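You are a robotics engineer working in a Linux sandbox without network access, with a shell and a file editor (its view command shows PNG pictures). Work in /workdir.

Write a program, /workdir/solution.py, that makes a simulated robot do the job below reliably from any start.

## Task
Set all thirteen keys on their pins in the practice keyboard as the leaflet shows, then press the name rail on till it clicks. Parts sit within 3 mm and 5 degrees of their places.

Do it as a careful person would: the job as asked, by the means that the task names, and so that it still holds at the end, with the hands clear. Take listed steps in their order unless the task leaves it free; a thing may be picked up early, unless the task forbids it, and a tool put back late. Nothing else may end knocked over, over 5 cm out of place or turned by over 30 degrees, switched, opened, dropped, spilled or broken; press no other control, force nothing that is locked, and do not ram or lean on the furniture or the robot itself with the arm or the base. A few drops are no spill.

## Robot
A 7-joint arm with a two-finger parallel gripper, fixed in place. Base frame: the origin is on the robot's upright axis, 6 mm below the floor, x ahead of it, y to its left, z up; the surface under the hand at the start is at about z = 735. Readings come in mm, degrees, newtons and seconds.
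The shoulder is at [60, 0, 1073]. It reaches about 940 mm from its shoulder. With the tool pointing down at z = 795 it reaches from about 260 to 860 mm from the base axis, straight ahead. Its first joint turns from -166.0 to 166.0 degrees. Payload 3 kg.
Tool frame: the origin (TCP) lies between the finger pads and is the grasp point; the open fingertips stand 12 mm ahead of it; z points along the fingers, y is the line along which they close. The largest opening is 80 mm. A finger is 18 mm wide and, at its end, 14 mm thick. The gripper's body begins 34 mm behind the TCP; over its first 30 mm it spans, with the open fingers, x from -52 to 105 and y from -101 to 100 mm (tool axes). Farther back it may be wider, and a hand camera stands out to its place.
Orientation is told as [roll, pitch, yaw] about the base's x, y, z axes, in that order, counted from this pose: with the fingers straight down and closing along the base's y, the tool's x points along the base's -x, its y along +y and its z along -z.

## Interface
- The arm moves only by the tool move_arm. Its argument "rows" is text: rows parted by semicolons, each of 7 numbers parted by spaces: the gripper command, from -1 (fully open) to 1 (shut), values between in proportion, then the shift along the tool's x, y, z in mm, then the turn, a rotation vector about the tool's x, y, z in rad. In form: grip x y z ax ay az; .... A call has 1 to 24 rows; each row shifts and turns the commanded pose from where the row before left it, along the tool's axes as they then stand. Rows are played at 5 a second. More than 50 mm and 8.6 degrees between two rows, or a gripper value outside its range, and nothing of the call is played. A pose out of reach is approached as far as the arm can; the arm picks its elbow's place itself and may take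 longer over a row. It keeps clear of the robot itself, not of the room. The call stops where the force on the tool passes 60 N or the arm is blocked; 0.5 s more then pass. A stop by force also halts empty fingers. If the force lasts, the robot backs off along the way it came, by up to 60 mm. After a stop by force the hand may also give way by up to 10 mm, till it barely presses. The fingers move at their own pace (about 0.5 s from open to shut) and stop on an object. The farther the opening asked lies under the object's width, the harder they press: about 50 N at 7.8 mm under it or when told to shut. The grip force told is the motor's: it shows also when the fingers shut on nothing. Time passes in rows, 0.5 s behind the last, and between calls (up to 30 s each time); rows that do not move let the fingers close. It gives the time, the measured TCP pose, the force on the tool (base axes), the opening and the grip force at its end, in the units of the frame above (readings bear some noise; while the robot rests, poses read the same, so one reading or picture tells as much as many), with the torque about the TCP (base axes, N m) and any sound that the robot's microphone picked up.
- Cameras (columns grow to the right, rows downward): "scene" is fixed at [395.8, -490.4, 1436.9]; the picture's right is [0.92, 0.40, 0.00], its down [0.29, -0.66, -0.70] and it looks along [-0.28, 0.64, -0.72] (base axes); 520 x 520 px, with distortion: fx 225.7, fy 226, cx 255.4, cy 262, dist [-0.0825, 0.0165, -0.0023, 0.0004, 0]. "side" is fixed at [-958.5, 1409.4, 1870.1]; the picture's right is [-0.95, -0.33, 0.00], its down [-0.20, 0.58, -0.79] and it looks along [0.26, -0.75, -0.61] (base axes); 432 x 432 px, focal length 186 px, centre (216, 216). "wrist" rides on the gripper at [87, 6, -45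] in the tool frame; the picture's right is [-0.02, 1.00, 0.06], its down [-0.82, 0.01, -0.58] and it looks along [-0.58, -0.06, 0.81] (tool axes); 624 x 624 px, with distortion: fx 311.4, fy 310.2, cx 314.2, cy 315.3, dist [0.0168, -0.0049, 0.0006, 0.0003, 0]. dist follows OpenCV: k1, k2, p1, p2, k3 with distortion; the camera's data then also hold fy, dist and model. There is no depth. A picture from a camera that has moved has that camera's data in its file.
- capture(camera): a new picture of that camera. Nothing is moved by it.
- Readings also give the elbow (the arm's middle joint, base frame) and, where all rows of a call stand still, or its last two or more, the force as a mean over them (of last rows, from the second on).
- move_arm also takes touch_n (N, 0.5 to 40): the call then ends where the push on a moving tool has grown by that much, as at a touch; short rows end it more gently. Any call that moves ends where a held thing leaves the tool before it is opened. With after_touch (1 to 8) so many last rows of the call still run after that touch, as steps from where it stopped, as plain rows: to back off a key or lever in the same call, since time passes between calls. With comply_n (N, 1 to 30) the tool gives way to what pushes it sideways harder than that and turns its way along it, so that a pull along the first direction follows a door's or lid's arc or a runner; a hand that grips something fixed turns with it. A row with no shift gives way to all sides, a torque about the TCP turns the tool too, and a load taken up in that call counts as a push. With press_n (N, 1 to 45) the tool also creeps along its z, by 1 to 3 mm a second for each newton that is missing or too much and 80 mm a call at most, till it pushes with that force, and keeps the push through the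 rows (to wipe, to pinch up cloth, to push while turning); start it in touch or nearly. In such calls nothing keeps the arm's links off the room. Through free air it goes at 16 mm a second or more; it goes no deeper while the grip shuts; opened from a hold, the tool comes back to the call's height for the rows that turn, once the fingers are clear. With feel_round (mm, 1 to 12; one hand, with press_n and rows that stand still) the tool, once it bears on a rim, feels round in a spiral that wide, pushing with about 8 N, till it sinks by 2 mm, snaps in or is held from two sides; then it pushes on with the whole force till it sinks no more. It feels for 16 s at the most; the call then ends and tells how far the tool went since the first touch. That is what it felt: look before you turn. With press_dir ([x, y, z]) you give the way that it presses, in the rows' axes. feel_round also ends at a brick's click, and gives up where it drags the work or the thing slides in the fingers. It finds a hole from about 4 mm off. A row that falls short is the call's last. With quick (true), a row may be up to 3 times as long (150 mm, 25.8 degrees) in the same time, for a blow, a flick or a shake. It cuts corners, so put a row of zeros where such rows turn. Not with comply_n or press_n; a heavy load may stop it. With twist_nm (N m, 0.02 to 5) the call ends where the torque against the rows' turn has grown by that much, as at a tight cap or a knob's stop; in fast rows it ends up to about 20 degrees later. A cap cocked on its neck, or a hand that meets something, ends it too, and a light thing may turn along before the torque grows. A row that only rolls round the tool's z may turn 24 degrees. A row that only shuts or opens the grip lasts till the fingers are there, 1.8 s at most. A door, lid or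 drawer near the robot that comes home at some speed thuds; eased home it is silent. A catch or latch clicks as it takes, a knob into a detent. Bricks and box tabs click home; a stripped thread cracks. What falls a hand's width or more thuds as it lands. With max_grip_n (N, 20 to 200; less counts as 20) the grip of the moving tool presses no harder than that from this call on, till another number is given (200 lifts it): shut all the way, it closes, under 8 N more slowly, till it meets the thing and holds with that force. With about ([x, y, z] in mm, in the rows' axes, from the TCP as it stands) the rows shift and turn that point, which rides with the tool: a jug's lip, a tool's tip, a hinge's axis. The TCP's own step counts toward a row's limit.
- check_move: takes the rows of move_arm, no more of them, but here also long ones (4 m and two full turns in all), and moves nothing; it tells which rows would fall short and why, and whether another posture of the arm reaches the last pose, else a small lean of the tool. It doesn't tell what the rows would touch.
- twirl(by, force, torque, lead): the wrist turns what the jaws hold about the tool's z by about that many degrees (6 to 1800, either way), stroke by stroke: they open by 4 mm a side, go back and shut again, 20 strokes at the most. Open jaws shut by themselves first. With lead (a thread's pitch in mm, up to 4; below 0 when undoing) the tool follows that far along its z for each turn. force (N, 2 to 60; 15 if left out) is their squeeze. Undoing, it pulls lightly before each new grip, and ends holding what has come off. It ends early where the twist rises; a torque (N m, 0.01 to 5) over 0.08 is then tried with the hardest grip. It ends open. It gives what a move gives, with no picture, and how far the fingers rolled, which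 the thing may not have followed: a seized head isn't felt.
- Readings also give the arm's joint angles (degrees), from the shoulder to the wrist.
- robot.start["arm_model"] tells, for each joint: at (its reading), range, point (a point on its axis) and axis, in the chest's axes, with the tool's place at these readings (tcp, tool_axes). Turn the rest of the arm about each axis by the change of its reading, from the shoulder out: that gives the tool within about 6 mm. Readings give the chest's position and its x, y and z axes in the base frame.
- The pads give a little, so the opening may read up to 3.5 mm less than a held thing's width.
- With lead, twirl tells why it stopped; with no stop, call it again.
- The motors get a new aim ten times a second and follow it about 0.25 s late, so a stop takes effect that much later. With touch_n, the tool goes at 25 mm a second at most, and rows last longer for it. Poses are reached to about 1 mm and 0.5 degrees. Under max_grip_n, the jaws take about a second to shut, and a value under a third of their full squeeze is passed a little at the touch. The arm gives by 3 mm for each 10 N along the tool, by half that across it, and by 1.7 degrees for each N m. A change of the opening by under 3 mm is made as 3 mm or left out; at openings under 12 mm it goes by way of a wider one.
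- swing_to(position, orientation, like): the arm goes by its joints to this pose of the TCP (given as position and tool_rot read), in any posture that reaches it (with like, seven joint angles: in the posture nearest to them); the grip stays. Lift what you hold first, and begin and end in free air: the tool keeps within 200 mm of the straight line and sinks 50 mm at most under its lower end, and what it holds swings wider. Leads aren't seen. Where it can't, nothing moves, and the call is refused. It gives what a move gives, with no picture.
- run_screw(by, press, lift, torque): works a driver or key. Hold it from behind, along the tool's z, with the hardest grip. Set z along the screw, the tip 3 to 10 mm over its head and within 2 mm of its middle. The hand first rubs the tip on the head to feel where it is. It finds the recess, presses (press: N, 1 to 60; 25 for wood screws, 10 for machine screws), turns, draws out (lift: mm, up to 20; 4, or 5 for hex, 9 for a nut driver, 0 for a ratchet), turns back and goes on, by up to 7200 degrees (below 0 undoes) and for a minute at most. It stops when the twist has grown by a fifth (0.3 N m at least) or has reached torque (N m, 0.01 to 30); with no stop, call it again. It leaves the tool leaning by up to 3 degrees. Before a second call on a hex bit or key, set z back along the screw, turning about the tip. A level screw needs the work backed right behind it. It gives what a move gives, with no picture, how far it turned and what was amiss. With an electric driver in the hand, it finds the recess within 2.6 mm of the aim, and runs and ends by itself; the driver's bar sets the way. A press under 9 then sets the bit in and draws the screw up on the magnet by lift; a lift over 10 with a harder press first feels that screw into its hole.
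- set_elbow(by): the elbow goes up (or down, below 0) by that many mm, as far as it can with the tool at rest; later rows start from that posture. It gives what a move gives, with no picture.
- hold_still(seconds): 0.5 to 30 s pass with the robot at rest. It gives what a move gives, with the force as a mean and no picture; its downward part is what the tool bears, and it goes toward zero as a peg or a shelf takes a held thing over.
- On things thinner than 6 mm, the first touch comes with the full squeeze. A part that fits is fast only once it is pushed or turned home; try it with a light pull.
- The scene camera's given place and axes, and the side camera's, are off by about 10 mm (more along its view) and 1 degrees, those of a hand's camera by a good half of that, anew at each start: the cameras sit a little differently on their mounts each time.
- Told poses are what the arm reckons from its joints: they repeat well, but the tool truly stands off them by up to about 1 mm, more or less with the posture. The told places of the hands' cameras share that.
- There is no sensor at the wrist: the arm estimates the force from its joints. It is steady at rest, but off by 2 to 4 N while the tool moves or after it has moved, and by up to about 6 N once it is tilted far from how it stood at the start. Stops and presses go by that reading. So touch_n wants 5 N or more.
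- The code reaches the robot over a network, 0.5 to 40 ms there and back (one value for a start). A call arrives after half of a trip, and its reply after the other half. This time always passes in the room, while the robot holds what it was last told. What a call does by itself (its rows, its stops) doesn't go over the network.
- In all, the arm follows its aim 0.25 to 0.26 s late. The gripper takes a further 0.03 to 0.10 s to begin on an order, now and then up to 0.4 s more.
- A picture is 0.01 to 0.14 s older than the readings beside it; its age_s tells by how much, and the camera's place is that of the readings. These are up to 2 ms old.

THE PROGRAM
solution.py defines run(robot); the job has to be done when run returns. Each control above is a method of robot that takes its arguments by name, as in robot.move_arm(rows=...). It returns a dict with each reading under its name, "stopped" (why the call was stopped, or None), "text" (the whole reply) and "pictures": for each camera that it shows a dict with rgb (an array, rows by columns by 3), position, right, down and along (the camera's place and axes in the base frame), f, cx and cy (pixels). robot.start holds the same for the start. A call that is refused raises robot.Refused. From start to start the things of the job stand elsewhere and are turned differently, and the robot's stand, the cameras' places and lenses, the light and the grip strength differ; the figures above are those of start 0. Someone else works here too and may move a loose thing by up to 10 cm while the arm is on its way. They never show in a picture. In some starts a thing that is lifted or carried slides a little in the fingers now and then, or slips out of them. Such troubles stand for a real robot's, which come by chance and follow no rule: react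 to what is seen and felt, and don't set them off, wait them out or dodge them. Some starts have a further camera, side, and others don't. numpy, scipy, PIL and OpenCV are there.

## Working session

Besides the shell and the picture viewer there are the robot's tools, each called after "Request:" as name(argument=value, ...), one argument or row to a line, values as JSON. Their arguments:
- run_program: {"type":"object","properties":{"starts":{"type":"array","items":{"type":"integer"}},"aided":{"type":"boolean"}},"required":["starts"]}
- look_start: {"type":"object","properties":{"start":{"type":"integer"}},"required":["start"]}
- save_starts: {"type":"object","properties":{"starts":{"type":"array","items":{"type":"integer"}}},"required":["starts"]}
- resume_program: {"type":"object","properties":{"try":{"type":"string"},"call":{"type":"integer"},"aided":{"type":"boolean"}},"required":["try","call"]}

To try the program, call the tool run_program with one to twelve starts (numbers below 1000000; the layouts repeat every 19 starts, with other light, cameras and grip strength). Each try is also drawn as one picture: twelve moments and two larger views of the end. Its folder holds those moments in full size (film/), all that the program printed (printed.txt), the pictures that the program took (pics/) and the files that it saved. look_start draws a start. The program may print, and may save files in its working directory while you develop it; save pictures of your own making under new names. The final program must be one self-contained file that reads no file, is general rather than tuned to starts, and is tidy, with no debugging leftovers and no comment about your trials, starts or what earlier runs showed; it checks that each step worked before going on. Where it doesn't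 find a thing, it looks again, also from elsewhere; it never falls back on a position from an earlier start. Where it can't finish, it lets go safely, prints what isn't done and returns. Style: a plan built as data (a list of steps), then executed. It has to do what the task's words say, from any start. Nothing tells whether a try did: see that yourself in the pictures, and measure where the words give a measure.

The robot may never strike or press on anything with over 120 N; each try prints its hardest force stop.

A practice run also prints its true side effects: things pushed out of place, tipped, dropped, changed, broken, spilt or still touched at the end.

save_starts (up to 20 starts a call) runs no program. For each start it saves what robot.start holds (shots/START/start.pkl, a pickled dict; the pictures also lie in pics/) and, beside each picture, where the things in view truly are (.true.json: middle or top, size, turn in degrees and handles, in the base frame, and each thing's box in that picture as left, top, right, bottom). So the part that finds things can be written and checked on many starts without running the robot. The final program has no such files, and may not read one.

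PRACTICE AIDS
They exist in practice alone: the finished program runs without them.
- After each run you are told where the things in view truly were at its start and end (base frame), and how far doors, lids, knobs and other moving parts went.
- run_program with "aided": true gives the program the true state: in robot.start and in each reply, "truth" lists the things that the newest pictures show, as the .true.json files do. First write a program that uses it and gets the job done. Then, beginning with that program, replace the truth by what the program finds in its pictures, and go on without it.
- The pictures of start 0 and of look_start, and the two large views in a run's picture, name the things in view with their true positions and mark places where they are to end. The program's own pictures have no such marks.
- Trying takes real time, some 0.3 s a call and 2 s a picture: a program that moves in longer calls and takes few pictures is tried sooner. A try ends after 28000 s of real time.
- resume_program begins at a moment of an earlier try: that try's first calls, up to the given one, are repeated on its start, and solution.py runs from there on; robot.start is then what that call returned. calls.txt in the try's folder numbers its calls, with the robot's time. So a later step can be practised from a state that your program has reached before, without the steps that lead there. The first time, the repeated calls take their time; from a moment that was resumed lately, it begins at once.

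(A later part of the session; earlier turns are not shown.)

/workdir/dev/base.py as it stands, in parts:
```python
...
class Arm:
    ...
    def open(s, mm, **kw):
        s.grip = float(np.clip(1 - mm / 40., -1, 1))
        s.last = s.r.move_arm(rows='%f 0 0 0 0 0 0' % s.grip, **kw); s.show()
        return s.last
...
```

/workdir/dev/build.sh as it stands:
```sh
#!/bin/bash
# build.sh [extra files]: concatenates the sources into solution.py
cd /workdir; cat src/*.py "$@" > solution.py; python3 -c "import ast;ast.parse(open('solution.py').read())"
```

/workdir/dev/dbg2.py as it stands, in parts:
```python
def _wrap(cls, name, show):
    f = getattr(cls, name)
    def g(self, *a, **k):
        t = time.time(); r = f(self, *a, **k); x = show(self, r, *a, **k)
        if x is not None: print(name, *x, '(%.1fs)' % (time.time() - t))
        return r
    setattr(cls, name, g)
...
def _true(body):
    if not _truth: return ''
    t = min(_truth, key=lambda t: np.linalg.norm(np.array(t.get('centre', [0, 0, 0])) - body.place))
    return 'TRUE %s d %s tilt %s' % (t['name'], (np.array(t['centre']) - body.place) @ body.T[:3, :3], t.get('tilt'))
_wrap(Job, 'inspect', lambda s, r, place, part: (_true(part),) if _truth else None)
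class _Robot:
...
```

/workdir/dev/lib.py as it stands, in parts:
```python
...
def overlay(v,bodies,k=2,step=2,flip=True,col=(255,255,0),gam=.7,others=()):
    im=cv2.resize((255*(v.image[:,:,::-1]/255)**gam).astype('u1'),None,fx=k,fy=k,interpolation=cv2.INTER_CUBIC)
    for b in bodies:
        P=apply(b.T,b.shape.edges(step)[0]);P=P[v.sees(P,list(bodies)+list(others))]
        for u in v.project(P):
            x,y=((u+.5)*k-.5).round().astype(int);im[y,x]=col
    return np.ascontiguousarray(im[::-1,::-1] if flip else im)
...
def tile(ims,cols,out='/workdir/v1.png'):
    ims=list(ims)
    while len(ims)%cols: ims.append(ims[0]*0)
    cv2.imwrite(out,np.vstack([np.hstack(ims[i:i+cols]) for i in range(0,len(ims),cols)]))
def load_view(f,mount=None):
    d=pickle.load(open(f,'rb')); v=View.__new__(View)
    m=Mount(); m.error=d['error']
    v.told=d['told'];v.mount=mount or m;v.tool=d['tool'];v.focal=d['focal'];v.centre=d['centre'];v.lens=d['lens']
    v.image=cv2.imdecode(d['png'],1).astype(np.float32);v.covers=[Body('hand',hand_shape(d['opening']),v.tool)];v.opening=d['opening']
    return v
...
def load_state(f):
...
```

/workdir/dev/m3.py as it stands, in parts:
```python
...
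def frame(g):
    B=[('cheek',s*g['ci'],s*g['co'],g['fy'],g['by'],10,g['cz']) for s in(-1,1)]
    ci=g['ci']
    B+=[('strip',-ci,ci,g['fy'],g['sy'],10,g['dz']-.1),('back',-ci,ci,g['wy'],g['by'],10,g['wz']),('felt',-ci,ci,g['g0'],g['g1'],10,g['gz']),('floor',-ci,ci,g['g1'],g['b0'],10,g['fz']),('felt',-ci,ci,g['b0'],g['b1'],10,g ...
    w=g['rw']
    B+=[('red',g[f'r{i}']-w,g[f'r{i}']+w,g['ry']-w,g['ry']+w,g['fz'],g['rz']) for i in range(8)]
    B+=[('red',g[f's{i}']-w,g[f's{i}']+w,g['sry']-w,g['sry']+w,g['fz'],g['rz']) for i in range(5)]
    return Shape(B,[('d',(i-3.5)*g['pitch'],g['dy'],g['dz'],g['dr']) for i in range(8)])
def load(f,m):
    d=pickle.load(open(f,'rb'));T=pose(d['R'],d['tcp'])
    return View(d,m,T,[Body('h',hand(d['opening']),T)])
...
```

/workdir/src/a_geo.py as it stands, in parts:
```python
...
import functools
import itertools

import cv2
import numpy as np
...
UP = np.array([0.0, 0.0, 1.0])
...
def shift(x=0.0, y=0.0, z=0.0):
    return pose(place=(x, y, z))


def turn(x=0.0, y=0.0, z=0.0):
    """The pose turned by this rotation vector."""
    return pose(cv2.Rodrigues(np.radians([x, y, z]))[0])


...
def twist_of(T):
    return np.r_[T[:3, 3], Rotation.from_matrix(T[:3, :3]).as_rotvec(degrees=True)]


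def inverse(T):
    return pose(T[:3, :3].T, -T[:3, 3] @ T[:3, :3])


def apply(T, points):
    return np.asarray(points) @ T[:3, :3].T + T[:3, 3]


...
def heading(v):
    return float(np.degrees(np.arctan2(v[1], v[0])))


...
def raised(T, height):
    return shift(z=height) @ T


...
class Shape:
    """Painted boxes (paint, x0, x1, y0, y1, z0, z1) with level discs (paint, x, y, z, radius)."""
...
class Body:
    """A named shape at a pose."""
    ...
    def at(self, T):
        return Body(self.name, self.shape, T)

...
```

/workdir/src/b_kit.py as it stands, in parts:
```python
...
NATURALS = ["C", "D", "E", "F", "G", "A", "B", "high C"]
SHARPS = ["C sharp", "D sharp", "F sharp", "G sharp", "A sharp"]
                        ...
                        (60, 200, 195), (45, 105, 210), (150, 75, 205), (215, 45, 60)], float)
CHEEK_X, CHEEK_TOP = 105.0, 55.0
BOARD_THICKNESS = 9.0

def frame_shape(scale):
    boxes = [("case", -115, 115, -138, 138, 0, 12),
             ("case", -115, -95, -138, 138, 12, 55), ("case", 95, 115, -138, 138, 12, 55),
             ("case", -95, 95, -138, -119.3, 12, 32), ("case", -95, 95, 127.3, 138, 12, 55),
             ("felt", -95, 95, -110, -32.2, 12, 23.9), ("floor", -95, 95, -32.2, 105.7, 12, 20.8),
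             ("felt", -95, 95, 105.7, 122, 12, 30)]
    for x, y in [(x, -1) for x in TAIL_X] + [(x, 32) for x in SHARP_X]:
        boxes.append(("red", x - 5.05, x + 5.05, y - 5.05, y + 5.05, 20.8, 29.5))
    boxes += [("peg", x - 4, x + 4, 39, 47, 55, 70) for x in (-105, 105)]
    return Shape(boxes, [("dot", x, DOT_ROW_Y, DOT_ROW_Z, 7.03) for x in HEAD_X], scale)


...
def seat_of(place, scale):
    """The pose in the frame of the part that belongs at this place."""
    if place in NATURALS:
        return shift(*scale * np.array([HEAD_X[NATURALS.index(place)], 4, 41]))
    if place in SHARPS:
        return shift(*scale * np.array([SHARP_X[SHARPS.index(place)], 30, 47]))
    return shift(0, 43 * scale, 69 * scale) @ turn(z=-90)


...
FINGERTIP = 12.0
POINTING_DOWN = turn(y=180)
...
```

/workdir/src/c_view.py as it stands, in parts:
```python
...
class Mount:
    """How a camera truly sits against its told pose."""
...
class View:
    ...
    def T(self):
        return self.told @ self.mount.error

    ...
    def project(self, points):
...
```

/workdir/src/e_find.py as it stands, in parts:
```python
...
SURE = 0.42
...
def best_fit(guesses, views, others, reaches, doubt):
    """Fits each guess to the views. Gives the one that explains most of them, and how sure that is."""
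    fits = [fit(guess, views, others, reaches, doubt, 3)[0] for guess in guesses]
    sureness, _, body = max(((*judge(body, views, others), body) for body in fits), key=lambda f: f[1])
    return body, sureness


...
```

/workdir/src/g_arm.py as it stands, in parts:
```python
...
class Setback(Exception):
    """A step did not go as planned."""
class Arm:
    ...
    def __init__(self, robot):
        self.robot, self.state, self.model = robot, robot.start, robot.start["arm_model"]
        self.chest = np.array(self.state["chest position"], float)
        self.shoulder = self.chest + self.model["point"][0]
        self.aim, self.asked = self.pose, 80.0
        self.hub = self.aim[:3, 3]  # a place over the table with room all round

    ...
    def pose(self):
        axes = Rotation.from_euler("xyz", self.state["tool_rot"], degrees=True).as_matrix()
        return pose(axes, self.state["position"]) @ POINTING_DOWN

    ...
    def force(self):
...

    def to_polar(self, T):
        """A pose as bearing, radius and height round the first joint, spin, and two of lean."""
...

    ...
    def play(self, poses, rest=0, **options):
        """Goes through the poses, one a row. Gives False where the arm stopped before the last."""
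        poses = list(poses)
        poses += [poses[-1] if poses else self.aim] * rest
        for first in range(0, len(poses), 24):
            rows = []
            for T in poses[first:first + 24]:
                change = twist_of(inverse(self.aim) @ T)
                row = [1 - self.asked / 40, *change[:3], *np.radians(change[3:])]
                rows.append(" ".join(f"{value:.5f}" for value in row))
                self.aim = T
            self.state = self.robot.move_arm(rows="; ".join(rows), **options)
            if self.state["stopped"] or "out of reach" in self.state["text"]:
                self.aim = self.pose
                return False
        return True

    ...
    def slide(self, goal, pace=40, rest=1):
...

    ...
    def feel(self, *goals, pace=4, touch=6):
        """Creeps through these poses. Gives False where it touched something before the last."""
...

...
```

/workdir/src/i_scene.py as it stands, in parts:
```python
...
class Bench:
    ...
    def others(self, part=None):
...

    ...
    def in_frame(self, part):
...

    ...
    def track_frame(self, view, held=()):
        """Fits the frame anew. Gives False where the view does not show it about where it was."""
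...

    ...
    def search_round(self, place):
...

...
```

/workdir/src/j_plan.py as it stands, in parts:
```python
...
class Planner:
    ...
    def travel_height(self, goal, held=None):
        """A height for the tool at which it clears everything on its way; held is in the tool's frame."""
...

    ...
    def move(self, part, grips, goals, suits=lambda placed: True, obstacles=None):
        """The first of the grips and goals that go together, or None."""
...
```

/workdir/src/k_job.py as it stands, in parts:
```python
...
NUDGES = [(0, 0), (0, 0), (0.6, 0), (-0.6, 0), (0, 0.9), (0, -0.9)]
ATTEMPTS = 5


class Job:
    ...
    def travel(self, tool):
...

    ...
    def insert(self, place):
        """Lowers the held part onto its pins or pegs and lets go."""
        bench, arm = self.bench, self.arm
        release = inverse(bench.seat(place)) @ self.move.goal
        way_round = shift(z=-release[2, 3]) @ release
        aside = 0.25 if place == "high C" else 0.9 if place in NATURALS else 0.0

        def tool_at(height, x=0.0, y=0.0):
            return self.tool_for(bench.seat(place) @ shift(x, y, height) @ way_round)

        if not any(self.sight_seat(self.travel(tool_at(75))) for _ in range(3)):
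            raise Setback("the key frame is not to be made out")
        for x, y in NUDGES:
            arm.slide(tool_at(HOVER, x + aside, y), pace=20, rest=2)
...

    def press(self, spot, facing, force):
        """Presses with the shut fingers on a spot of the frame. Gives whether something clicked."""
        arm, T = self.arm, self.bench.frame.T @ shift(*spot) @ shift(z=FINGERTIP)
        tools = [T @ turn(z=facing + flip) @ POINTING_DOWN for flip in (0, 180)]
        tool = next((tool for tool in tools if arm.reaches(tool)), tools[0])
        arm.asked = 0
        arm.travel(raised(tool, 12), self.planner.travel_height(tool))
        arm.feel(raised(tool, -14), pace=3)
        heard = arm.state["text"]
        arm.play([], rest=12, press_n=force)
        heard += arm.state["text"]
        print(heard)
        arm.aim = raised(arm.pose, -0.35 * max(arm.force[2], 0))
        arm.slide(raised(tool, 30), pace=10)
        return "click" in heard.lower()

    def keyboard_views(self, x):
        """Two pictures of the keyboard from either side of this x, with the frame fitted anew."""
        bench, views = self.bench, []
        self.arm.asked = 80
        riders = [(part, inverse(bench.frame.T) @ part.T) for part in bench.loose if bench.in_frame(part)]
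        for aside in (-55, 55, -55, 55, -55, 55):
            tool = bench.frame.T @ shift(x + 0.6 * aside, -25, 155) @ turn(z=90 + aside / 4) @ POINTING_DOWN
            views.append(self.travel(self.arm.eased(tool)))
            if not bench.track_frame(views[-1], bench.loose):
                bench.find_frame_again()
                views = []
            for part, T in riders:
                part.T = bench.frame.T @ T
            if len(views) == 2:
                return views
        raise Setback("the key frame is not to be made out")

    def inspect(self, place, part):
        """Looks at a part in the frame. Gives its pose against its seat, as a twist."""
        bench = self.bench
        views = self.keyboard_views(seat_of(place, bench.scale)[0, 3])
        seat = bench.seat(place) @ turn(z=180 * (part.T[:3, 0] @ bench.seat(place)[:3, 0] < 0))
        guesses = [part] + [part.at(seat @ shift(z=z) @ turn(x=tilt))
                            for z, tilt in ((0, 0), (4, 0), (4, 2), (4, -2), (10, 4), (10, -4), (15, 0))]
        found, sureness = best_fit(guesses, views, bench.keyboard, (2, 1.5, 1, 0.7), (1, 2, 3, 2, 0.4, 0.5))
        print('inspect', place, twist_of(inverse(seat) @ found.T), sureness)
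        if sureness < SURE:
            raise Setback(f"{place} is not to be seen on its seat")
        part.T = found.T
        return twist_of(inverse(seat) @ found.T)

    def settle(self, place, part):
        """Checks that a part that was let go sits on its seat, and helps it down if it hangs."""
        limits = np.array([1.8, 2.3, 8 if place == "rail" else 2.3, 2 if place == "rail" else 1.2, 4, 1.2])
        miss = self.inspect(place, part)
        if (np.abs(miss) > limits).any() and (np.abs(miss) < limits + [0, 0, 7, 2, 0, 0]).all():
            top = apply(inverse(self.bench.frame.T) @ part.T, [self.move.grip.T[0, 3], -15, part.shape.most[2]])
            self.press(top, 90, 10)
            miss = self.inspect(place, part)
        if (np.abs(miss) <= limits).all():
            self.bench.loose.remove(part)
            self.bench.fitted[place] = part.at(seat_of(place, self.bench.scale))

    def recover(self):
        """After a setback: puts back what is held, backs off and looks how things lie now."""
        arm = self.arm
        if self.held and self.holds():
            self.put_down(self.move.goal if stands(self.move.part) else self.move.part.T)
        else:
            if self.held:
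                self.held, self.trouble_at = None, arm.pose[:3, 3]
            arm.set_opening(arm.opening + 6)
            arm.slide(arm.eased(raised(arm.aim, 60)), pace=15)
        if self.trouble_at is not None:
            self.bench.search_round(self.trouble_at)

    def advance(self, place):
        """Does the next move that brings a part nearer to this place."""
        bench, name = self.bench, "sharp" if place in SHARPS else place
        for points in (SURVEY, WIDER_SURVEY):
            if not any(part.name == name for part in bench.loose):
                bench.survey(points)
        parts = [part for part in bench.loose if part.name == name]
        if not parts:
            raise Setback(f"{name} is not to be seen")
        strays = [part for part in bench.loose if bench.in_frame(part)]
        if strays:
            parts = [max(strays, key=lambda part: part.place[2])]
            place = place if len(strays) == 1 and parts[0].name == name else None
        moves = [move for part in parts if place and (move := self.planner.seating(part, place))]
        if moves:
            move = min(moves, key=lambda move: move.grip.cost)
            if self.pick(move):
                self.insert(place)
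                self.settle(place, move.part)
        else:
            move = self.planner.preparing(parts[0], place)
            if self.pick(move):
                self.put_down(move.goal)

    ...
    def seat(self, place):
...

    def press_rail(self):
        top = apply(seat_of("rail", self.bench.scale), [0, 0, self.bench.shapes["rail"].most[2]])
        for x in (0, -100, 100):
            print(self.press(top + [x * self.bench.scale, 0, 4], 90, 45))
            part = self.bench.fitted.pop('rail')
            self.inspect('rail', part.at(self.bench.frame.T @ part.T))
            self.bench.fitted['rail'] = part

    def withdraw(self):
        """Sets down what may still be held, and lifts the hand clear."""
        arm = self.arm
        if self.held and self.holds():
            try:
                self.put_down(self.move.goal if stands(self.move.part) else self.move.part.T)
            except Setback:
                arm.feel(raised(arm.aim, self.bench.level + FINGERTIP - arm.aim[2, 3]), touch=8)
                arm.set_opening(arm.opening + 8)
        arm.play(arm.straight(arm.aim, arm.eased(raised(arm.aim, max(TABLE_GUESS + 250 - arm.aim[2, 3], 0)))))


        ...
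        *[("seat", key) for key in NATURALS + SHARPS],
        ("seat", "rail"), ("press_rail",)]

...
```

```bash
cd /workdir; grep -v '^$' runs/015_start1/printed.txt | sed 's/ J \[[^]]*\]//; s/; the commanded.*//' | grep -vE '^(chest|elbow|joint|tool_rot|opening|gripper_force|time|      swing)' | cut -c1-200 | head -120
```

```text
ADVANCE rail call 404 view 0
PICK rail grip [0.0, -45.0, 12.0, -127.3, 127.3, 0.0] w 20.5 d 13.0 cost 0.0 op 29.5 polar [ 24. 334. 757.  96.  -0.  -0.] goal [0.5, 40.0, 64.6, 0.0, 0.0, 90.0]
      . t629.3 n12  [365.8, 136.2, 851.5] err [0.3, -0.2, 0.2, -0.1, -0.3, 0.2] F [-0.1, -0.1, 0.2] op 79.6 0.1  
      . t631.2 n0  [365.9, 136.5, 851.6] err [0.0, -0.4, 0.1, -0.2, -0.1, 0.2] F [-0.3, 0.7, 0.0] op 79.6 0.1  
      . t632.1 n1  [365.9, 136.5, 851.6] err [0.1, -0.4, 0.1, -0.2, -0.2, 0.2] F [-0.4, 0.6, 0.0] op 79.6 0.0  
   [view 0]
track rail True [ 0.23  0.51  0.66  0.16  0.   -0.06] sure 0.67
      . t633.3 n0  [365.5, 136.5, 851.5] err [-0.1, 0.0, 0.2, 0.4, 0.1, 0.1] F [0.4, 0.0, 0.0] op 29.2 0.1  
      . t634.4 n2  [365.1, 136.8, 786.3] err [-0.1, 0.3, -0.0, 0.3, 0.1, 0.2] F [0.4, -0.1, -0.6] op 29.2 0.0  
   [view 1]
track rail True [-0.24 -0.04 -0.02  0.02 -0.03  0.02] sure 0.69
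      . t636.4 n6 {'touch_n': 7} [365.4, 136.8, 757.3] err [0.0, -0.2, -0.1, 0.3, 0.2, 0.1] F [-0.6, -0.9, 0.1] op 29.2 0.0  
      . t637.4 n0  [364.9, 136.8, 757.6] err [-0.2, 0.2, -0.4, -0.1, 0.1, -0.2] F [0.7, -1.0, -0.2] op 19.8 50.1  
      . t638.5 n3  [365.3, 136.3, 787.4] err [0.4, 0.1, -0.2, -0.1, 0.1, -0.2] F [1.8, -0.3, -1.5] op 19.8 50.5  
      . t641.8 n13  [368.0, 463.8, 884.7] err [-0.5, 0.1, -0.2, -0.2, -0.1, -0.0] F [1.5, 0.0, -0.5] op 19.8 49.5  
      . t643.7 n0  [368.6, 463.3, 884.4] err [0.4, -0.1, 0.2, -0.1, 0.0, -0.0] F [1.6, -0.1, -1.1] op 19.8 50.7  
      . t644.6 n1  [368.6, 463.3, 884.4] err [0.2, -0.1, 0.1, -0.2, 0.0, -0.0] F [1.6, -0.1, -1.1] op 19.8 49.6  
   [view 2]
glance_at_held True [ 0.08 -0.04  1.06 -0.07  4.27 -0.  ] sure 0.66 (2.6s)
track_frame True [-0.76  0.35 -1.01  0.    0.    0.15] share 0.78
      . t649.6 n3  [367.9, 463.6, 839.4] err [-0.3, 0.7, 0.1, 0.1, 0.3, 0.0] F [1.1, 0.7, -2.2] op 19.8 50.2  
   [view 3]
glance_at_held True [ 0.14 -0.02  1.23 -0.02  4.46 -0.04] sure 0.62 (2.8s)
track_frame True [0.18 0.32 0.01 0.   0.   0.01] share 0.79
      . t656.1 n11 {'touch_n': 10} [368.7, 464.2, 811.2] err [-0.5, 0.1, -1.5, 0.1, -0.2, -0.0] F [0.4, -2.0, 2.8] op 19.8 50.0  
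   [view 4]
glance_at_held True [ 0.22  0.04  1.24 -0.04  4.67 -0.04] sure 0.62 (2.9s)
track_frame True [-0.03 -0.04  0.02  0.    0.   -0.02] share 0.81
insert rail [ 0.22  0.27  1.44  0.05 -0.23 -0.03] 0.0
      . t660.6 n0  [368.7, 464.1, 810.0] err [-0.3, 0.1, -0.3, 0.1, -0.2, -0.0] F [1.1, -0.8, -0.4] op 28.8 0.1  
      . t661.8 n3  [368.5, 464.3, 854.8] err [-0.6, 0.1, -0.1, -0.0, -0.1, 0.1] F [0.8, -0.7, -1.4] op 28.8 0.1  
      . t665.3 n14  [268.7, 483.8, 887.0] err [0.1, 0.1, 0.3, -0.2, -0.2, 0.3] F [1.1, 0.0, -0.4] op 79.8 0.1  
      . t667.1 n0  [268.5, 484.0, 886.6] err [0.2, 0.3, 0.6, -0.1, -0.1, -0.0] F [0.5, 1.3, 0.2] op 79.8 0.0  
      . t668.1 n1  [268.5, 484.0, 886.6] err [0.2, 0.3, 0.7, -0.2, -0.2, 0.1] F [0.6, 1.4, 0.1] op 79.8 0.1  
   [view 5]
track_frame True [-0.1  -0.5   0.73  0.    0.   -0.06] share 0.81
      . t670.6 n4  [310.1, 432.1, 888.9] err [0.2, -0.2, -0.9, -0.0, -0.1, -0.1] F [-0.1, -0.1, -0.5] op 79.8 0.1  
      . t671.5 n1  [309.9, 432.2, 887.7] err [0.3, -0.0, 0.3, -0.0, -0.1, -0.0] F [-0.2, -0.1, -0.2] op 79.8 0.2  
   [view 6]
track_frame True [ 0.53  0.03  0.1   0.    0.   -0.07] share 0.79
inspect rail [ 1.7   0.5   1.37  0.06  0.29 -0.05] 0.655355492296147
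inspect TRUE name rail d [-1.5  -0.17  0.32] tilt 0 (9.8s)
      . t673.8 n2  [340.1, 498.5, 852.5] err [0.0, -0.1, -0.2, 0.1, 0.1, 0.1] F [0.0, -0.2, 0.1] op 0.0 38.7  
      . t674.8 n1  [340.2, 498.5, 838.1] err [-0.0, -0.2, 0.2, -0.0, 0.1, 0.1] F [0.3, 0.7, -0.3] op 0.0 38.6  
      . t676.6 n9 {'touch_n': 6} [339.8, 498.6, 824.1] err [0.2, 0.1, -11.8, 0.1, 0.1, 0.1] F [0.7, -0.2, -0.7] op 0.0 38.3 stopped in row 6: the force on the tool changed by as much as was asked
      . t679.5 n0 {'press_n': 45} [340.2, 498.8, 823.4] err [-0.4, -0.1, 0.7, -0.1, -0.2, 0.0] F [-8.5, -16.6, 44.8] op 0.0 38.9  
position: [339.8, 498.6, 824.1]
force: [0.7, -0.2, -0.7]
torque: [-0.05, -0.07, 0.2]
heard: snap
stopped in row 6: the force on the tool changed by as much as was asked
position: [340.2, 498.8, 823.4]
force: [-8.5, -16.6, 44.8]
mean force: [-7.33, -14.62, 38.52]
torque: [-0.4, 0.11, 0.15]
      . t681.2 n5  [340.7, 498.4, 848.7] err [-0.4, -0.6, 7.6, 0.1, 0.1, 0.1] F [0.8, -0.6, -1.4] op 0.0 38.1  
False
      . t682.4 n2  [269.0, 483.0, 888.4] err [-0.1, -0.3, -0.3, 0.3, 0.1, 0.0] F [0.7, 0.7, 0.0] op 80.0 0.0  
      . t683.3 n1  [269.1, 483.0, 888.4] err [-0.2, -0.4, -0.3, 0.3, 0.2, -0.1] F [0.5, 0.5, 0.1] op 80.0 0.0  
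   [view 7]
track_frame True [-0.65  0.41 -0.22  0.    0.    0.08] share 0.73
      . t685.8 n4  [310.2, 433.0, 887.3] err [-0.1, 0.2, 0.6, -0.3, -0.1, -0.2] F [0.3, -0.3, 0.0] op 80.0 0.1  
      . t686.8 n1  [310.1, 433.1, 887.3] err [-0.1, 0.4, 0.6, -0.3, -0.1, -0.1] F [0.3, -0.3, 0.0] op 80.0 0.0  
   [view 8]
track_frame True [ 0.39 -0.4   0.41  0.    0.   -0.09] share 0.70
inspect rail [-1.79 -0.18 -0.1  -0.14 -0.3   0.03] 0.6733214608104766
inspect TRUE name rail d [1.61 0.1  0.59] tilt 0 (7.1s)
      . t689.7 n4  [281.3, 571.4, 852.4] err [-0.2, 0.2, 0.2, 0.1, 0.1, 0.1] F [1.3, -1.3, -1.7] op 0.0 38.7  
      . t690.6 n1  [281.8, 570.7, 838.6] err [-0.2, -0.6, -0.1, 0.1, 0.1, 0.2] F [0.8, -0.1, -0.7] op 0.0 38.2  
      . t692.6 n9 {'touch_n': 6} [281.5, 570.6, 823.6] err [0.1, -0.5, -11.1, 0.1, 0.1, 0.2] F [1.0, -0.1, 0.8] op 0.0 38.8 stopped in row 7: the force on the tool changed by as much as was asked
      . t695.5 n0 {'press_n': 45} [281.9, 571.3, 823.3] err [-0.8, 0.3, 0.3, -0.2, -0.2, -0.1] F [-5.9, -17.9, 45.6] op 0.0 38.5  
position: [281.5, 570.6, 823.6]
force: [1.0, -0.1, 0.8]
torque: [-0.15, 0.1, 0.17]
stopped in row 7: the force on the tool changed by as much as was asked
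position: [281.9, 571.3, 823.3]
force: [-5.9, -17.9, 45.6]
mean force: [-4.94, -15.27, 38.8]
torque: [-0.5, 0.23, 0.18]
      . t697.3 n5  [280.8, 570.9, 848.4] err [0.5, 0.1, 8.1, -0.0, 0.1, 0.2] F [0.4, 0.1, -0.5] op 0.0 38.3  
False
      . t698.6 n3  [268.5, 483.9, 888.1] err [-0.1, 0.4, 0.2, -0.0, 0.2, 0.0] F [0.3, 0.4, 0.9] op 79.6 0.1  
      . t699.5 n1  [268.5, 483.9, 888.3] err [-0.1, 0.4, -0.0, 0.0, 0.2, -0.1] F [0.2, 0.1, 1.0] op 79.6 0.0  
   [view 9]
track_frame True [-0.22  0.76 -0.34  0.    0.    0.05] share 0.72
      . t702.0 n4  [311.1, 432.5, 888.4] err [0.1, -0.6, -0.5, 0.2, 0.1, -0.3] F [-0.1, -0.4, -0.2] op 79.6 0.1  
      . t703.0 n1  [311.0, 432.7, 888.5] err [-0.0, -0.4, -0.6, 0.2, 0.1, -0.2] F [-0.5, -0.3, -0.2] op 79.6 0.1  
   [view 10]
track_frame True [ 0.23 -0.07  0.13  0.    0.   -0.08] share 0.70
inspect rail [-1.58 -0.15  0.1  -0.03 -0.29 -0.08] 0.6647119916168603
inspect TRUE name rail d [ 0.68 -0.1   0.61] tilt 0 (7.1s)
      . t705.4 n3  [399.4, 427.1, 851.9] err [-0.4, -0.1, 0.5, -0.1, 0.1, 0.0] F [-0.2, -0.5, -0.4] op 0.0 38.4  
      . t706.4 n1  [398.7, 426.8, 838.2] err [0.3, 0.1, 0.1, -0.1, 0.0, -0.1] F [0.5, -0.6, -0.9] op 0.0 38.8  
      . t708.3 n9 {'touch_n': 6} [398.9, 427.1, 823.4] err [0.0, 0.2, -11.1, -0.1, 0.1, -0.1] F [0.9, -0.9, 1.0] op 0.0 37.9 stopped in row 7: the force on the tool changed by as much as was asked
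      . t711.2 n0 {'press_n': 45} [399.3, 427.4, 823.1] err [-0.5, -0.0, 0.3, -0.0, -0.2, -0.1] F [-9.3, -13.9, 44.9] op 0.0 38.6  
position: [398.9, 427.1, 823.4]
force: [0.9, -0.9, 1.0]
torque: [-0.04, 0.04, -0.01]
stopped in row 7: the force on the tool changed by as much as was asked
position: [399.3, 427.4, 823.1]
force: [-9.3, -13.9, 44.9]
mean force: [-8.37, -12.69, 39.38]
torque: [-0.39, 0.24, 0.02]
      . t713.0 n5  [398.4, 427.0, 850.6] err [0.5, 0.5, 5.7, -0.1, 0.0, -0.1] F [1.2, -0.6, -0.7] op 0.0 38.6  
False
      . t714.5 n4  [268.2, 484.0, 887.4] err [0.8, 0.5, 0.7, 0.3, 0.1, 0.3] F [1.2, -0.7, 0.1] op 80.0 0.0  
      . t715.4 n1  [269.2, 484.5, 888.3] err [-0.3, 0.5, -0.2, 0.3, 0.1, 0.3] F [0.8, -0.5, -0.5] op 80.0 0.1  
   [view 11]
track_frame True [-0.79  0.55 -0.07  0.    0.    0.14] share 0.73
      . t717.9 n4  [310.7, 434.1, 888.2] err [-0.4, 0.3, -0.2, 0.0, 0.0, 0.2] F [0.5, -0.5, -0.3] op 80.0 0.1  
      . t718.8 n1  [310.5, 434.2, 888.0] err [-0.3, 0.5, -0.0, 0.0, 0.0, 0.2] F [0.6, -0.5, -0.4] op 80.0 0.1  
   [view 12]
track_frame True [ 0.69 -0.32  0.11  0.    0.   -0.07] share 0.71
inspect rail [-1.54 -0.28  0.26 -0.3  -0.24  0.13] 0.6663965144839168
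inspect TRUE name rail d [0.86 0.16 0.41] tilt 0 (7.2s)
      . t721.1 n3  [310.2, 433.7, 984.8] err [0.4, 0.3, 0.2, 0.0, 0.0, 0.1] F [-0.9, -1.5, -0.6] op 80.0 0.0  
END real 158
```

```bash
cd /workdir && cat > dev/t13.py <<'EOF'
exec(open('/workdir/dev/lib.py').read())
r='runs/015_start1/'
arm,b,_=load_state(r+'s0404.pkl')
ims=[]
for n in (7,8):
    v=load_view(r+'v%03d.pkl'%n)
    p=Body('rail',b.shapes['rail'],b.seat('rail'));b.track_frame(v,[p]);p.T=b.seat('rail')
    ims.append(overlay(v,[p],k=3,step=1,others=b.keyboard,col=(0,255,255))[380:1000,250:1650])
tile(ims,1)
EOF
python3 dev/t13.py
```

```text
(no output)
```

View /workdir/v1.png

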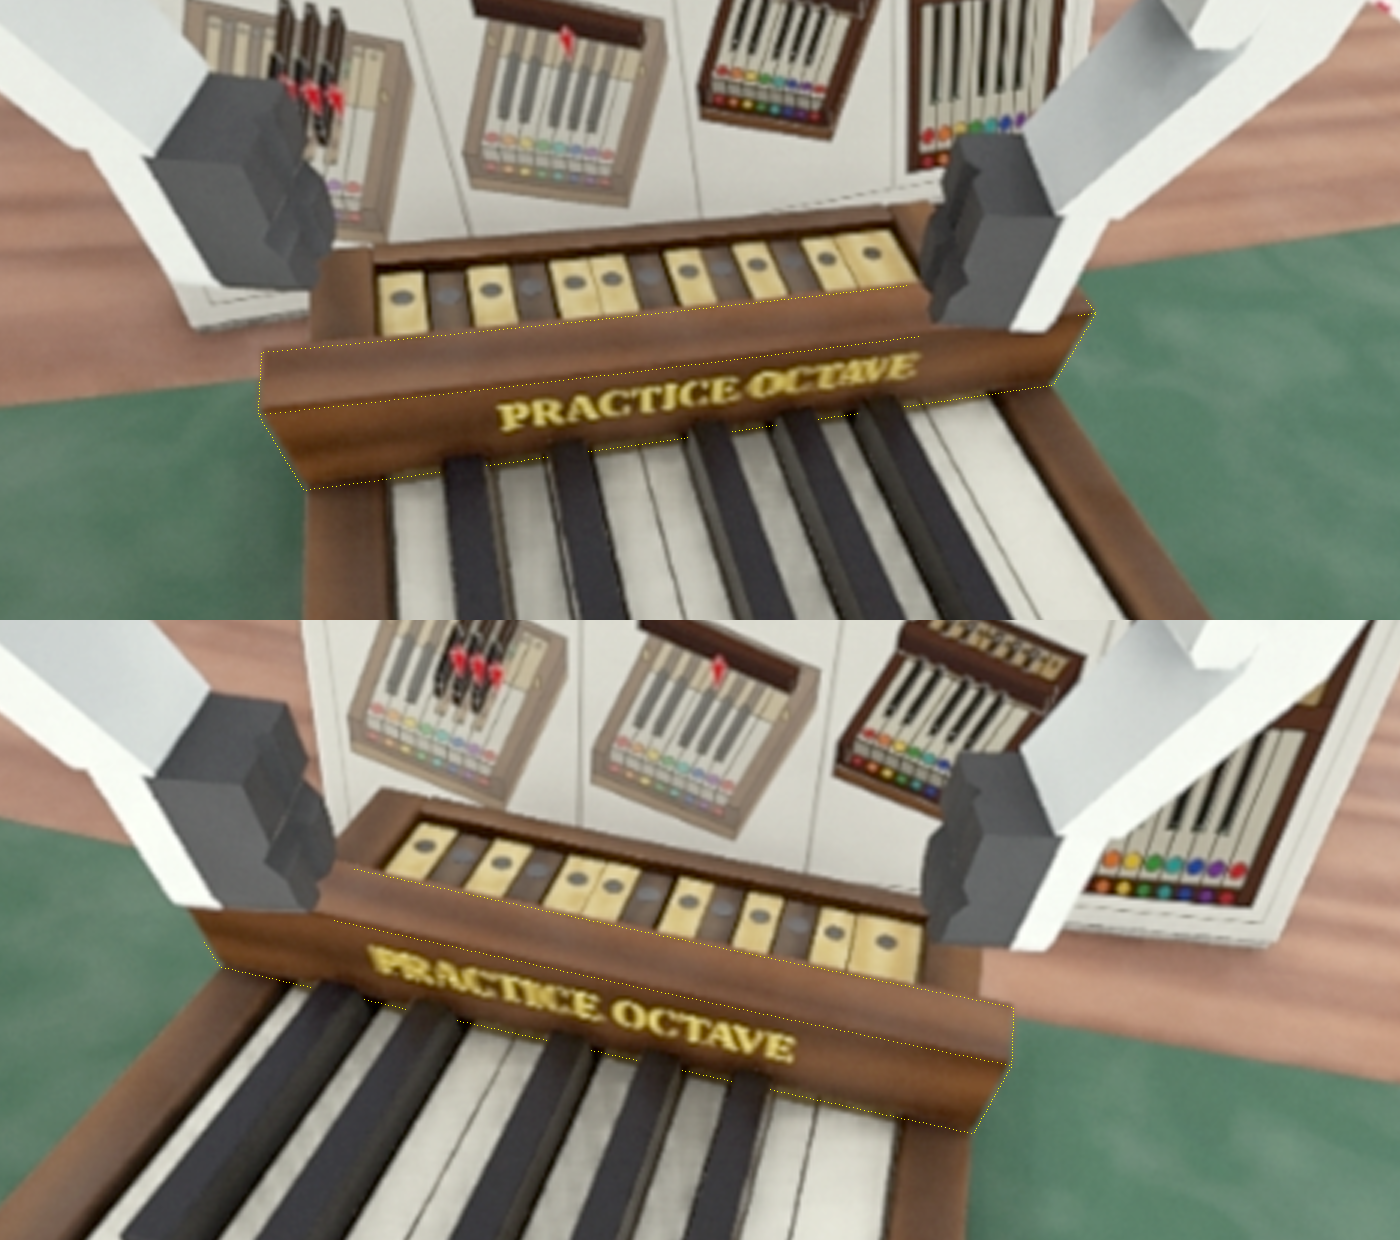

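```bash
cd /workdir && cat > dev/t13.py <<'EOF'
exec(open('/workdir/dev/lib.py').read())
r='runs/014_start1/'
arm,b,_=load_state(r+'s0404.pkl')
ims=[];s=b.scale
for r,n in (('014',31),('014',30),('014',44),('014',5),('011',2),('011',3),('011',5),('011',7)):
    F,_,err,told=pickle.load(open('runs/011_start1/cal.pkl','rb')); m=Mount(); m.error=err
    v=load_view('runs/%s_start1/v%03d.pkl'%(r,n),m)
    if r=='011': b.fitted={}
    b.track_frame(v,[])
    x=min((-105,105),key=lambda x:np.linalg.norm(apply(b.frame.T,[x*s,40,60])-v.eye))
    sh=Shape([('peg',0,1,0,1,0,1)],[('d',x,44,55,3),('d',x,44,69,2)],s)
    k=8;u=v.project(apply(b.frame.T,[x*s,44*s,62*s]));X,Y=((623-u)*k).astype(int)
    ims.append(overlay(v,[Body('',sh,b.frame.T)],k=k,step=.3,col=(255,255,0))[Y-200:Y+200,X-200:X+200])
tile(ims,4)
EOF
python3 dev/t13.py
```

```text
(no output)
```

View /workdir/v1.png

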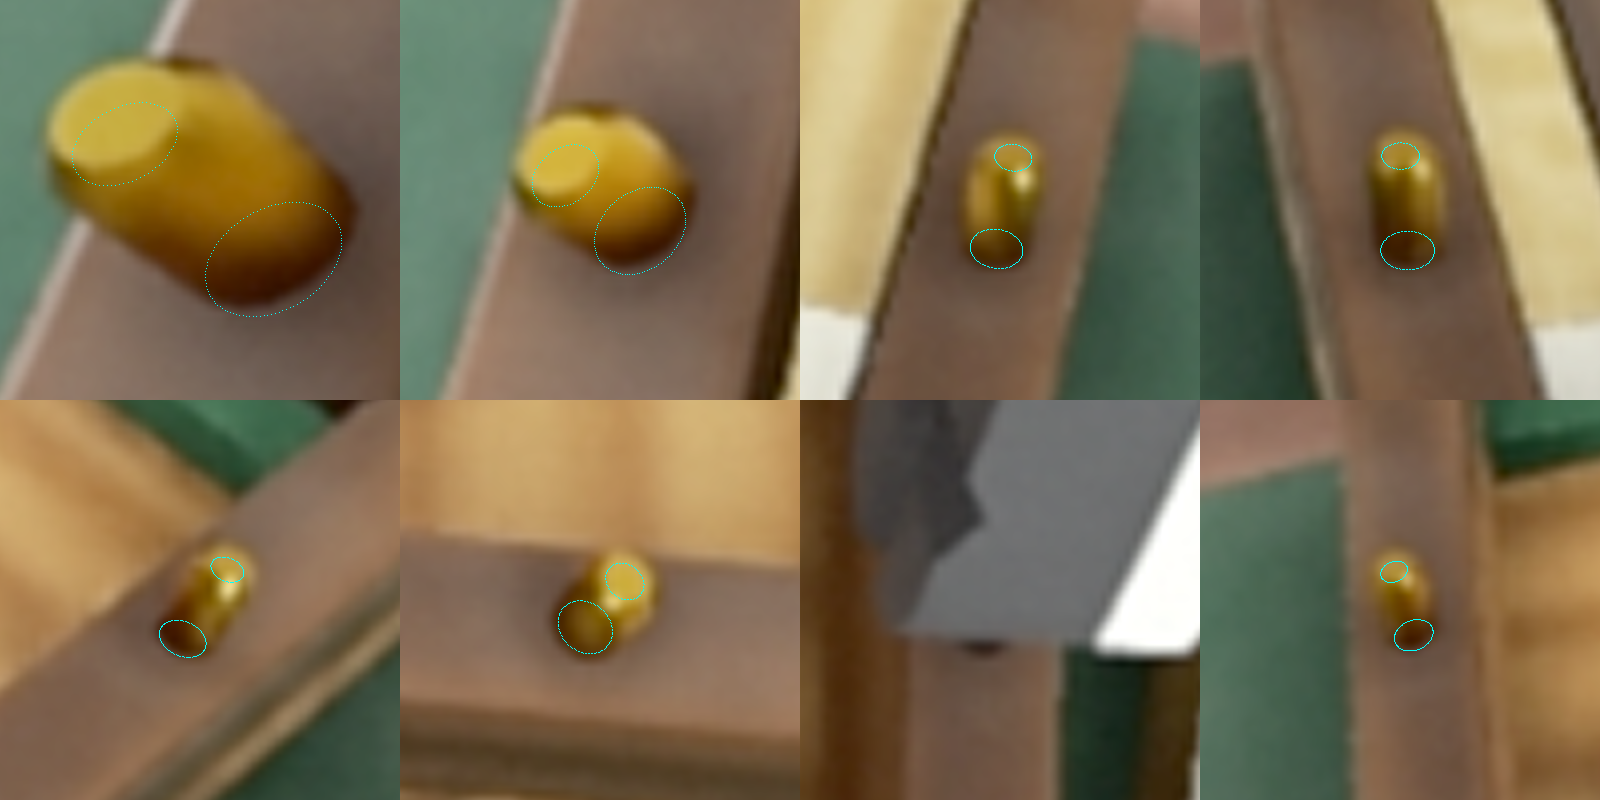

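```bash
cd /workdir && python3 - <<'EOF'
p='/workdir/src/b_kit.py';s=open(p).read()
s=s.replace('x - 4, x + 4, 39, 47, 55, 70','x - 4, x + 4, 40, 48, 55, 70').replace('shift(0, 43 * scale','shift(0, 44 * scale').replace('CHEEK_X, CHEEK_TOP = 105.0, 55.0\n','')
open(p,'w').write(s)
p='/workdir/src/g_arm.py';s=open(p).read()
s=s.replace('''        self.aim, self.asked = self.pose, 80.0
''','''        self.aim, self.asked, self.clicked = self.pose, 80.0, False
''')
s=s.replace('''            if self.state["stopped"] or "out of reach"''','''            self.clicked |= bool(re.search("heard:.*(snap|click)", self.state["text"]))
            if self.state["stopped"] or "out of reach"''')
open(p,'w').write(s)
p='/workdir/src/a_geo.py';s=open(p).read()
s=s.replace("import itertools\n","import itertools\nimport re\n")
open(p,'w').write(s)
p='/workdir/src/k_job.py';s=open(p).read()
a=s.index('    def press(self');b=s.index('    def keyboard_views')
s=s[:a]+'''    def press(self, part, y, force):
        """Presses with the shut fingers on the top of a part in the frame, this far along it."""
        arm = self.arm
        spot = apply(part.T, [part.shape.discs[-1][1][0] if part.shape.discs else 0, y, part.shape.most[2]])
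        tools = [pose(place=spot + FINGERTIP * UP) @ turn(z=heading(part.T[:, 0]) + flip) @ POINTING_DOWN
                 for flip in (0, 180)]
        tool = min(tools, key=lambda tool: abs(arm.to_polar(tool)[3] - 30))
        arm.asked = 0
        arm.travel(raised(tool, 10), self.planner.travel_height(tool))
        arm.feel(raised(tool, -10), pace=2)
        arm.play([], rest=15, press_n=force)
        arm.aim = raised(arm.pose, -0.3 * max(arm.force[2], 0))
        arm.slide(raised(tool, 30), pace=10)

'''+s[b:]
a=s.index('    def inspect(self');b=s.index('    def recover')
s=s[:a]+'''    def misfit(self, place, part, views):
        """Fits a part in the frame anew. Gives its pose against its seat as a twist, or None."""
        bench = self.bench
        seat = bench.seat(place) @ turn(z=180 * (place == "rail" and part.T[:3, 0] @ bench.seat(place)[:3, 0] < 0))
        guesses = [part] + [part.at(seat @ shift(z=z) @ turn(x=tilt))
                            for z, tilt in ((0, 0), (4, 0), (4, 2), (4, -2), (10, 4), (10, -4), (15, 0))]
        found, sureness = best_fit(guesses, views, bench.others(part), (2, 1.5, 1, 0.7), (1, 2, 3, 2, 0.4, 0.5))
        print('inspect', place, twist_of(inverse(seat) @ found.T), round(sureness, 2))
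        if sureness < SURE:
            return None
        part.T = found.T
        return twist_of(inverse(seat) @ found.T)

    def accept(self, place, part, views):
        """Counts a loose part as fitted if the views show it on its seat. Gives its misfit."""
        miss = self.misfit(place, part, views)
        if miss is not None and (np.abs(miss) < (ON_ITS_PINS if place == "rail" else SEATED)).all():
            self.bench.loose.remove(part)
            self.bench.fitted[place] = part.at(seat_of(place, self.bench.scale))
        return miss

    def settle(self, place, part):
        """Checks that a part that was let go sits on its seat, and helps it down if it hangs."""
        x = seat_of(place, self.bench.scale)[0, 3]
        miss = self.accept(place, part, self.keyboard_views(x))
        if place not in self.bench.fitted and miss is not None and (np.abs(miss) < ON_ITS_PINS).all():
            self.press(part, -5, 10)
            self.accept(place, part, self.keyboard_views(x))
        return place in self.bench.fitted

    def recheck(self, place, views):
        """Looks whether a fitted part still sits on its seat. Gives its misfit."""
        part = self.bench.fitted.pop(place)
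        part.T = self.bench.seat(place)
        self.bench.loose.append(part)
        return self.accept(place, part, views)

'''+s[b:]
s=s.replace("self.bench.fitted[place] = part.at(seat_of(place, self.bench.scale))","self.bench.fitted[place], part.T = part, seat_of(place, self.bench.scale)")
s=s.replace('''ATTEMPTS = 5
''','''SEATED = (2, 2.6, 2.5, 1.5, 4, 1.5)  # limits for a part's misfit
ON_ITS_PINS = (2.6, 2.6, 10, 3.5, 4, 1.5)
ATTEMPTS = 8
''')
s=s.replace('''        strays = [part for part in bench.loose if bench.in_frame(part)]
''','''        if any(np.linalg.norm(part.place - bench.seat(place)[:3, 3]) < 12 and self.settle(place, part)
               for part in parts):
            return
        strays = [part for part in bench.loose if bench.in_frame(part)]
''')
s=s.replace('''                self.settle(place, move.part)
''','''                if not self.settle(place, move.part):
                    raise Setback(f"{place} has not come to rest on its seat")
''')
s=s.replace('''        aside = 0.25 if place''','''        arm.clicked = False
        aside = 0.25 if place''')
a=s.index('    def press_rail');b=s.index('    def withdraw')
s=s[:a]+'''    def check_keys(self):
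        """Looks over all keys, and seats again any that has been disturbed."""
        for side in (-1, 1):
            views = self.keyboard_views(45 * side)
            for place in NATURALS + SHARPS:
                if seat_of(place, 1)[0, 3] * side > 0:
                    self.recheck(place, views)
        for place in NATURALS + SHARPS:
            if place not in self.bench.fitted:
                self.bench.search_round(self.bench.frame.place)
                self.seat(place)

    def press_rail(self):
        for y in (0, -100, 100, 0, -50, 50):
            self.press(self.bench.fitted["rail"].at(self.bench.seat("rail")), y * self.bench.scale, 45)
            miss = self.recheck("rail", self.keyboard_views(0))
            if "rail" not in self.bench.fitted:
                self.seat("rail")
            elif self.arm.clicked and miss[2] + 2 * abs(miss[3]) < 1.4:
                return
        raise Setback("the rail has not clicked home")

'''+s[b:]
s=s.replace('''        ("seat", "rail"), ("press_rail",)]''','''        ("check_keys",), ("seat", "rail"), ("press_rail",)]''')
open(p,'w').write(s)
p='/workdir/dev/dbg2.py';s=open(p).read()
s=s.replace("_wrap(Job, 'inspect', lambda s, r, place, part: (_true(part),) if _truth else None)","_wrap(Job, 'misfit', lambda s, r, place, part, v: (_true(part),) if _truth else None)\n_wrap(Job, 'press', lambda s, r, part, y, f: (part.name, y, f, s.arm.clicked))")
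open(p,'w').write(s)
EOF
cat > dev/log.sh <<'EOF'
#!/bin/bash
# condensed log: only the unusual things
for r in "$@"; do echo "== $r"; python3 - "$r" <<'PY'
import sys,re
L=[l.rstrip() for l in open(sys.argv[1]+'/printed.txt') if l.strip()]
blocks=[[]]
for l in L:
    if l.startswith('ADVANCE'): blocks.append([])
    blocks[-1].append(l)
key=re.compile(r'^(ADV|PICK|insert|inspect|prep|CRASH|END|Stopp|[A-G]( sharp)?:|high C:|rail:|press |__init|take_stock|Trace|  File|\w+Error|track \S+( C)? False|track_frame False|glance_at_held False)')
ok=[]
for b in blocks:
    k=[l for l in b if key.match(l)]
    t=[l.split()[0] for l in k]
    if t[:4]==['ADVANCE','PICK','insert','inspect'] and set(t[4:])<={'inspect','press','END'} and len(t) in (4,7,17):
        ok.append(k[0].split(' call')[0][8:]+('('+' '.join(x[:60] for x in k[4:])+')' if len(t)==7 else '')); continue
    if ok: print('  ok:',', '.join(ok)); ok=[]
    for l in k:
        if l.startswith('take_stock'): l=l[:l.index(']')+1]
        print(re.sub(r' +',' ',l)[:150])
if ok: print('  ok:',', '.join(ok))
PY
done
EOF
dev/build.sh dev/dbg.py dev/dbg2.py
```

```text
(no output)
```

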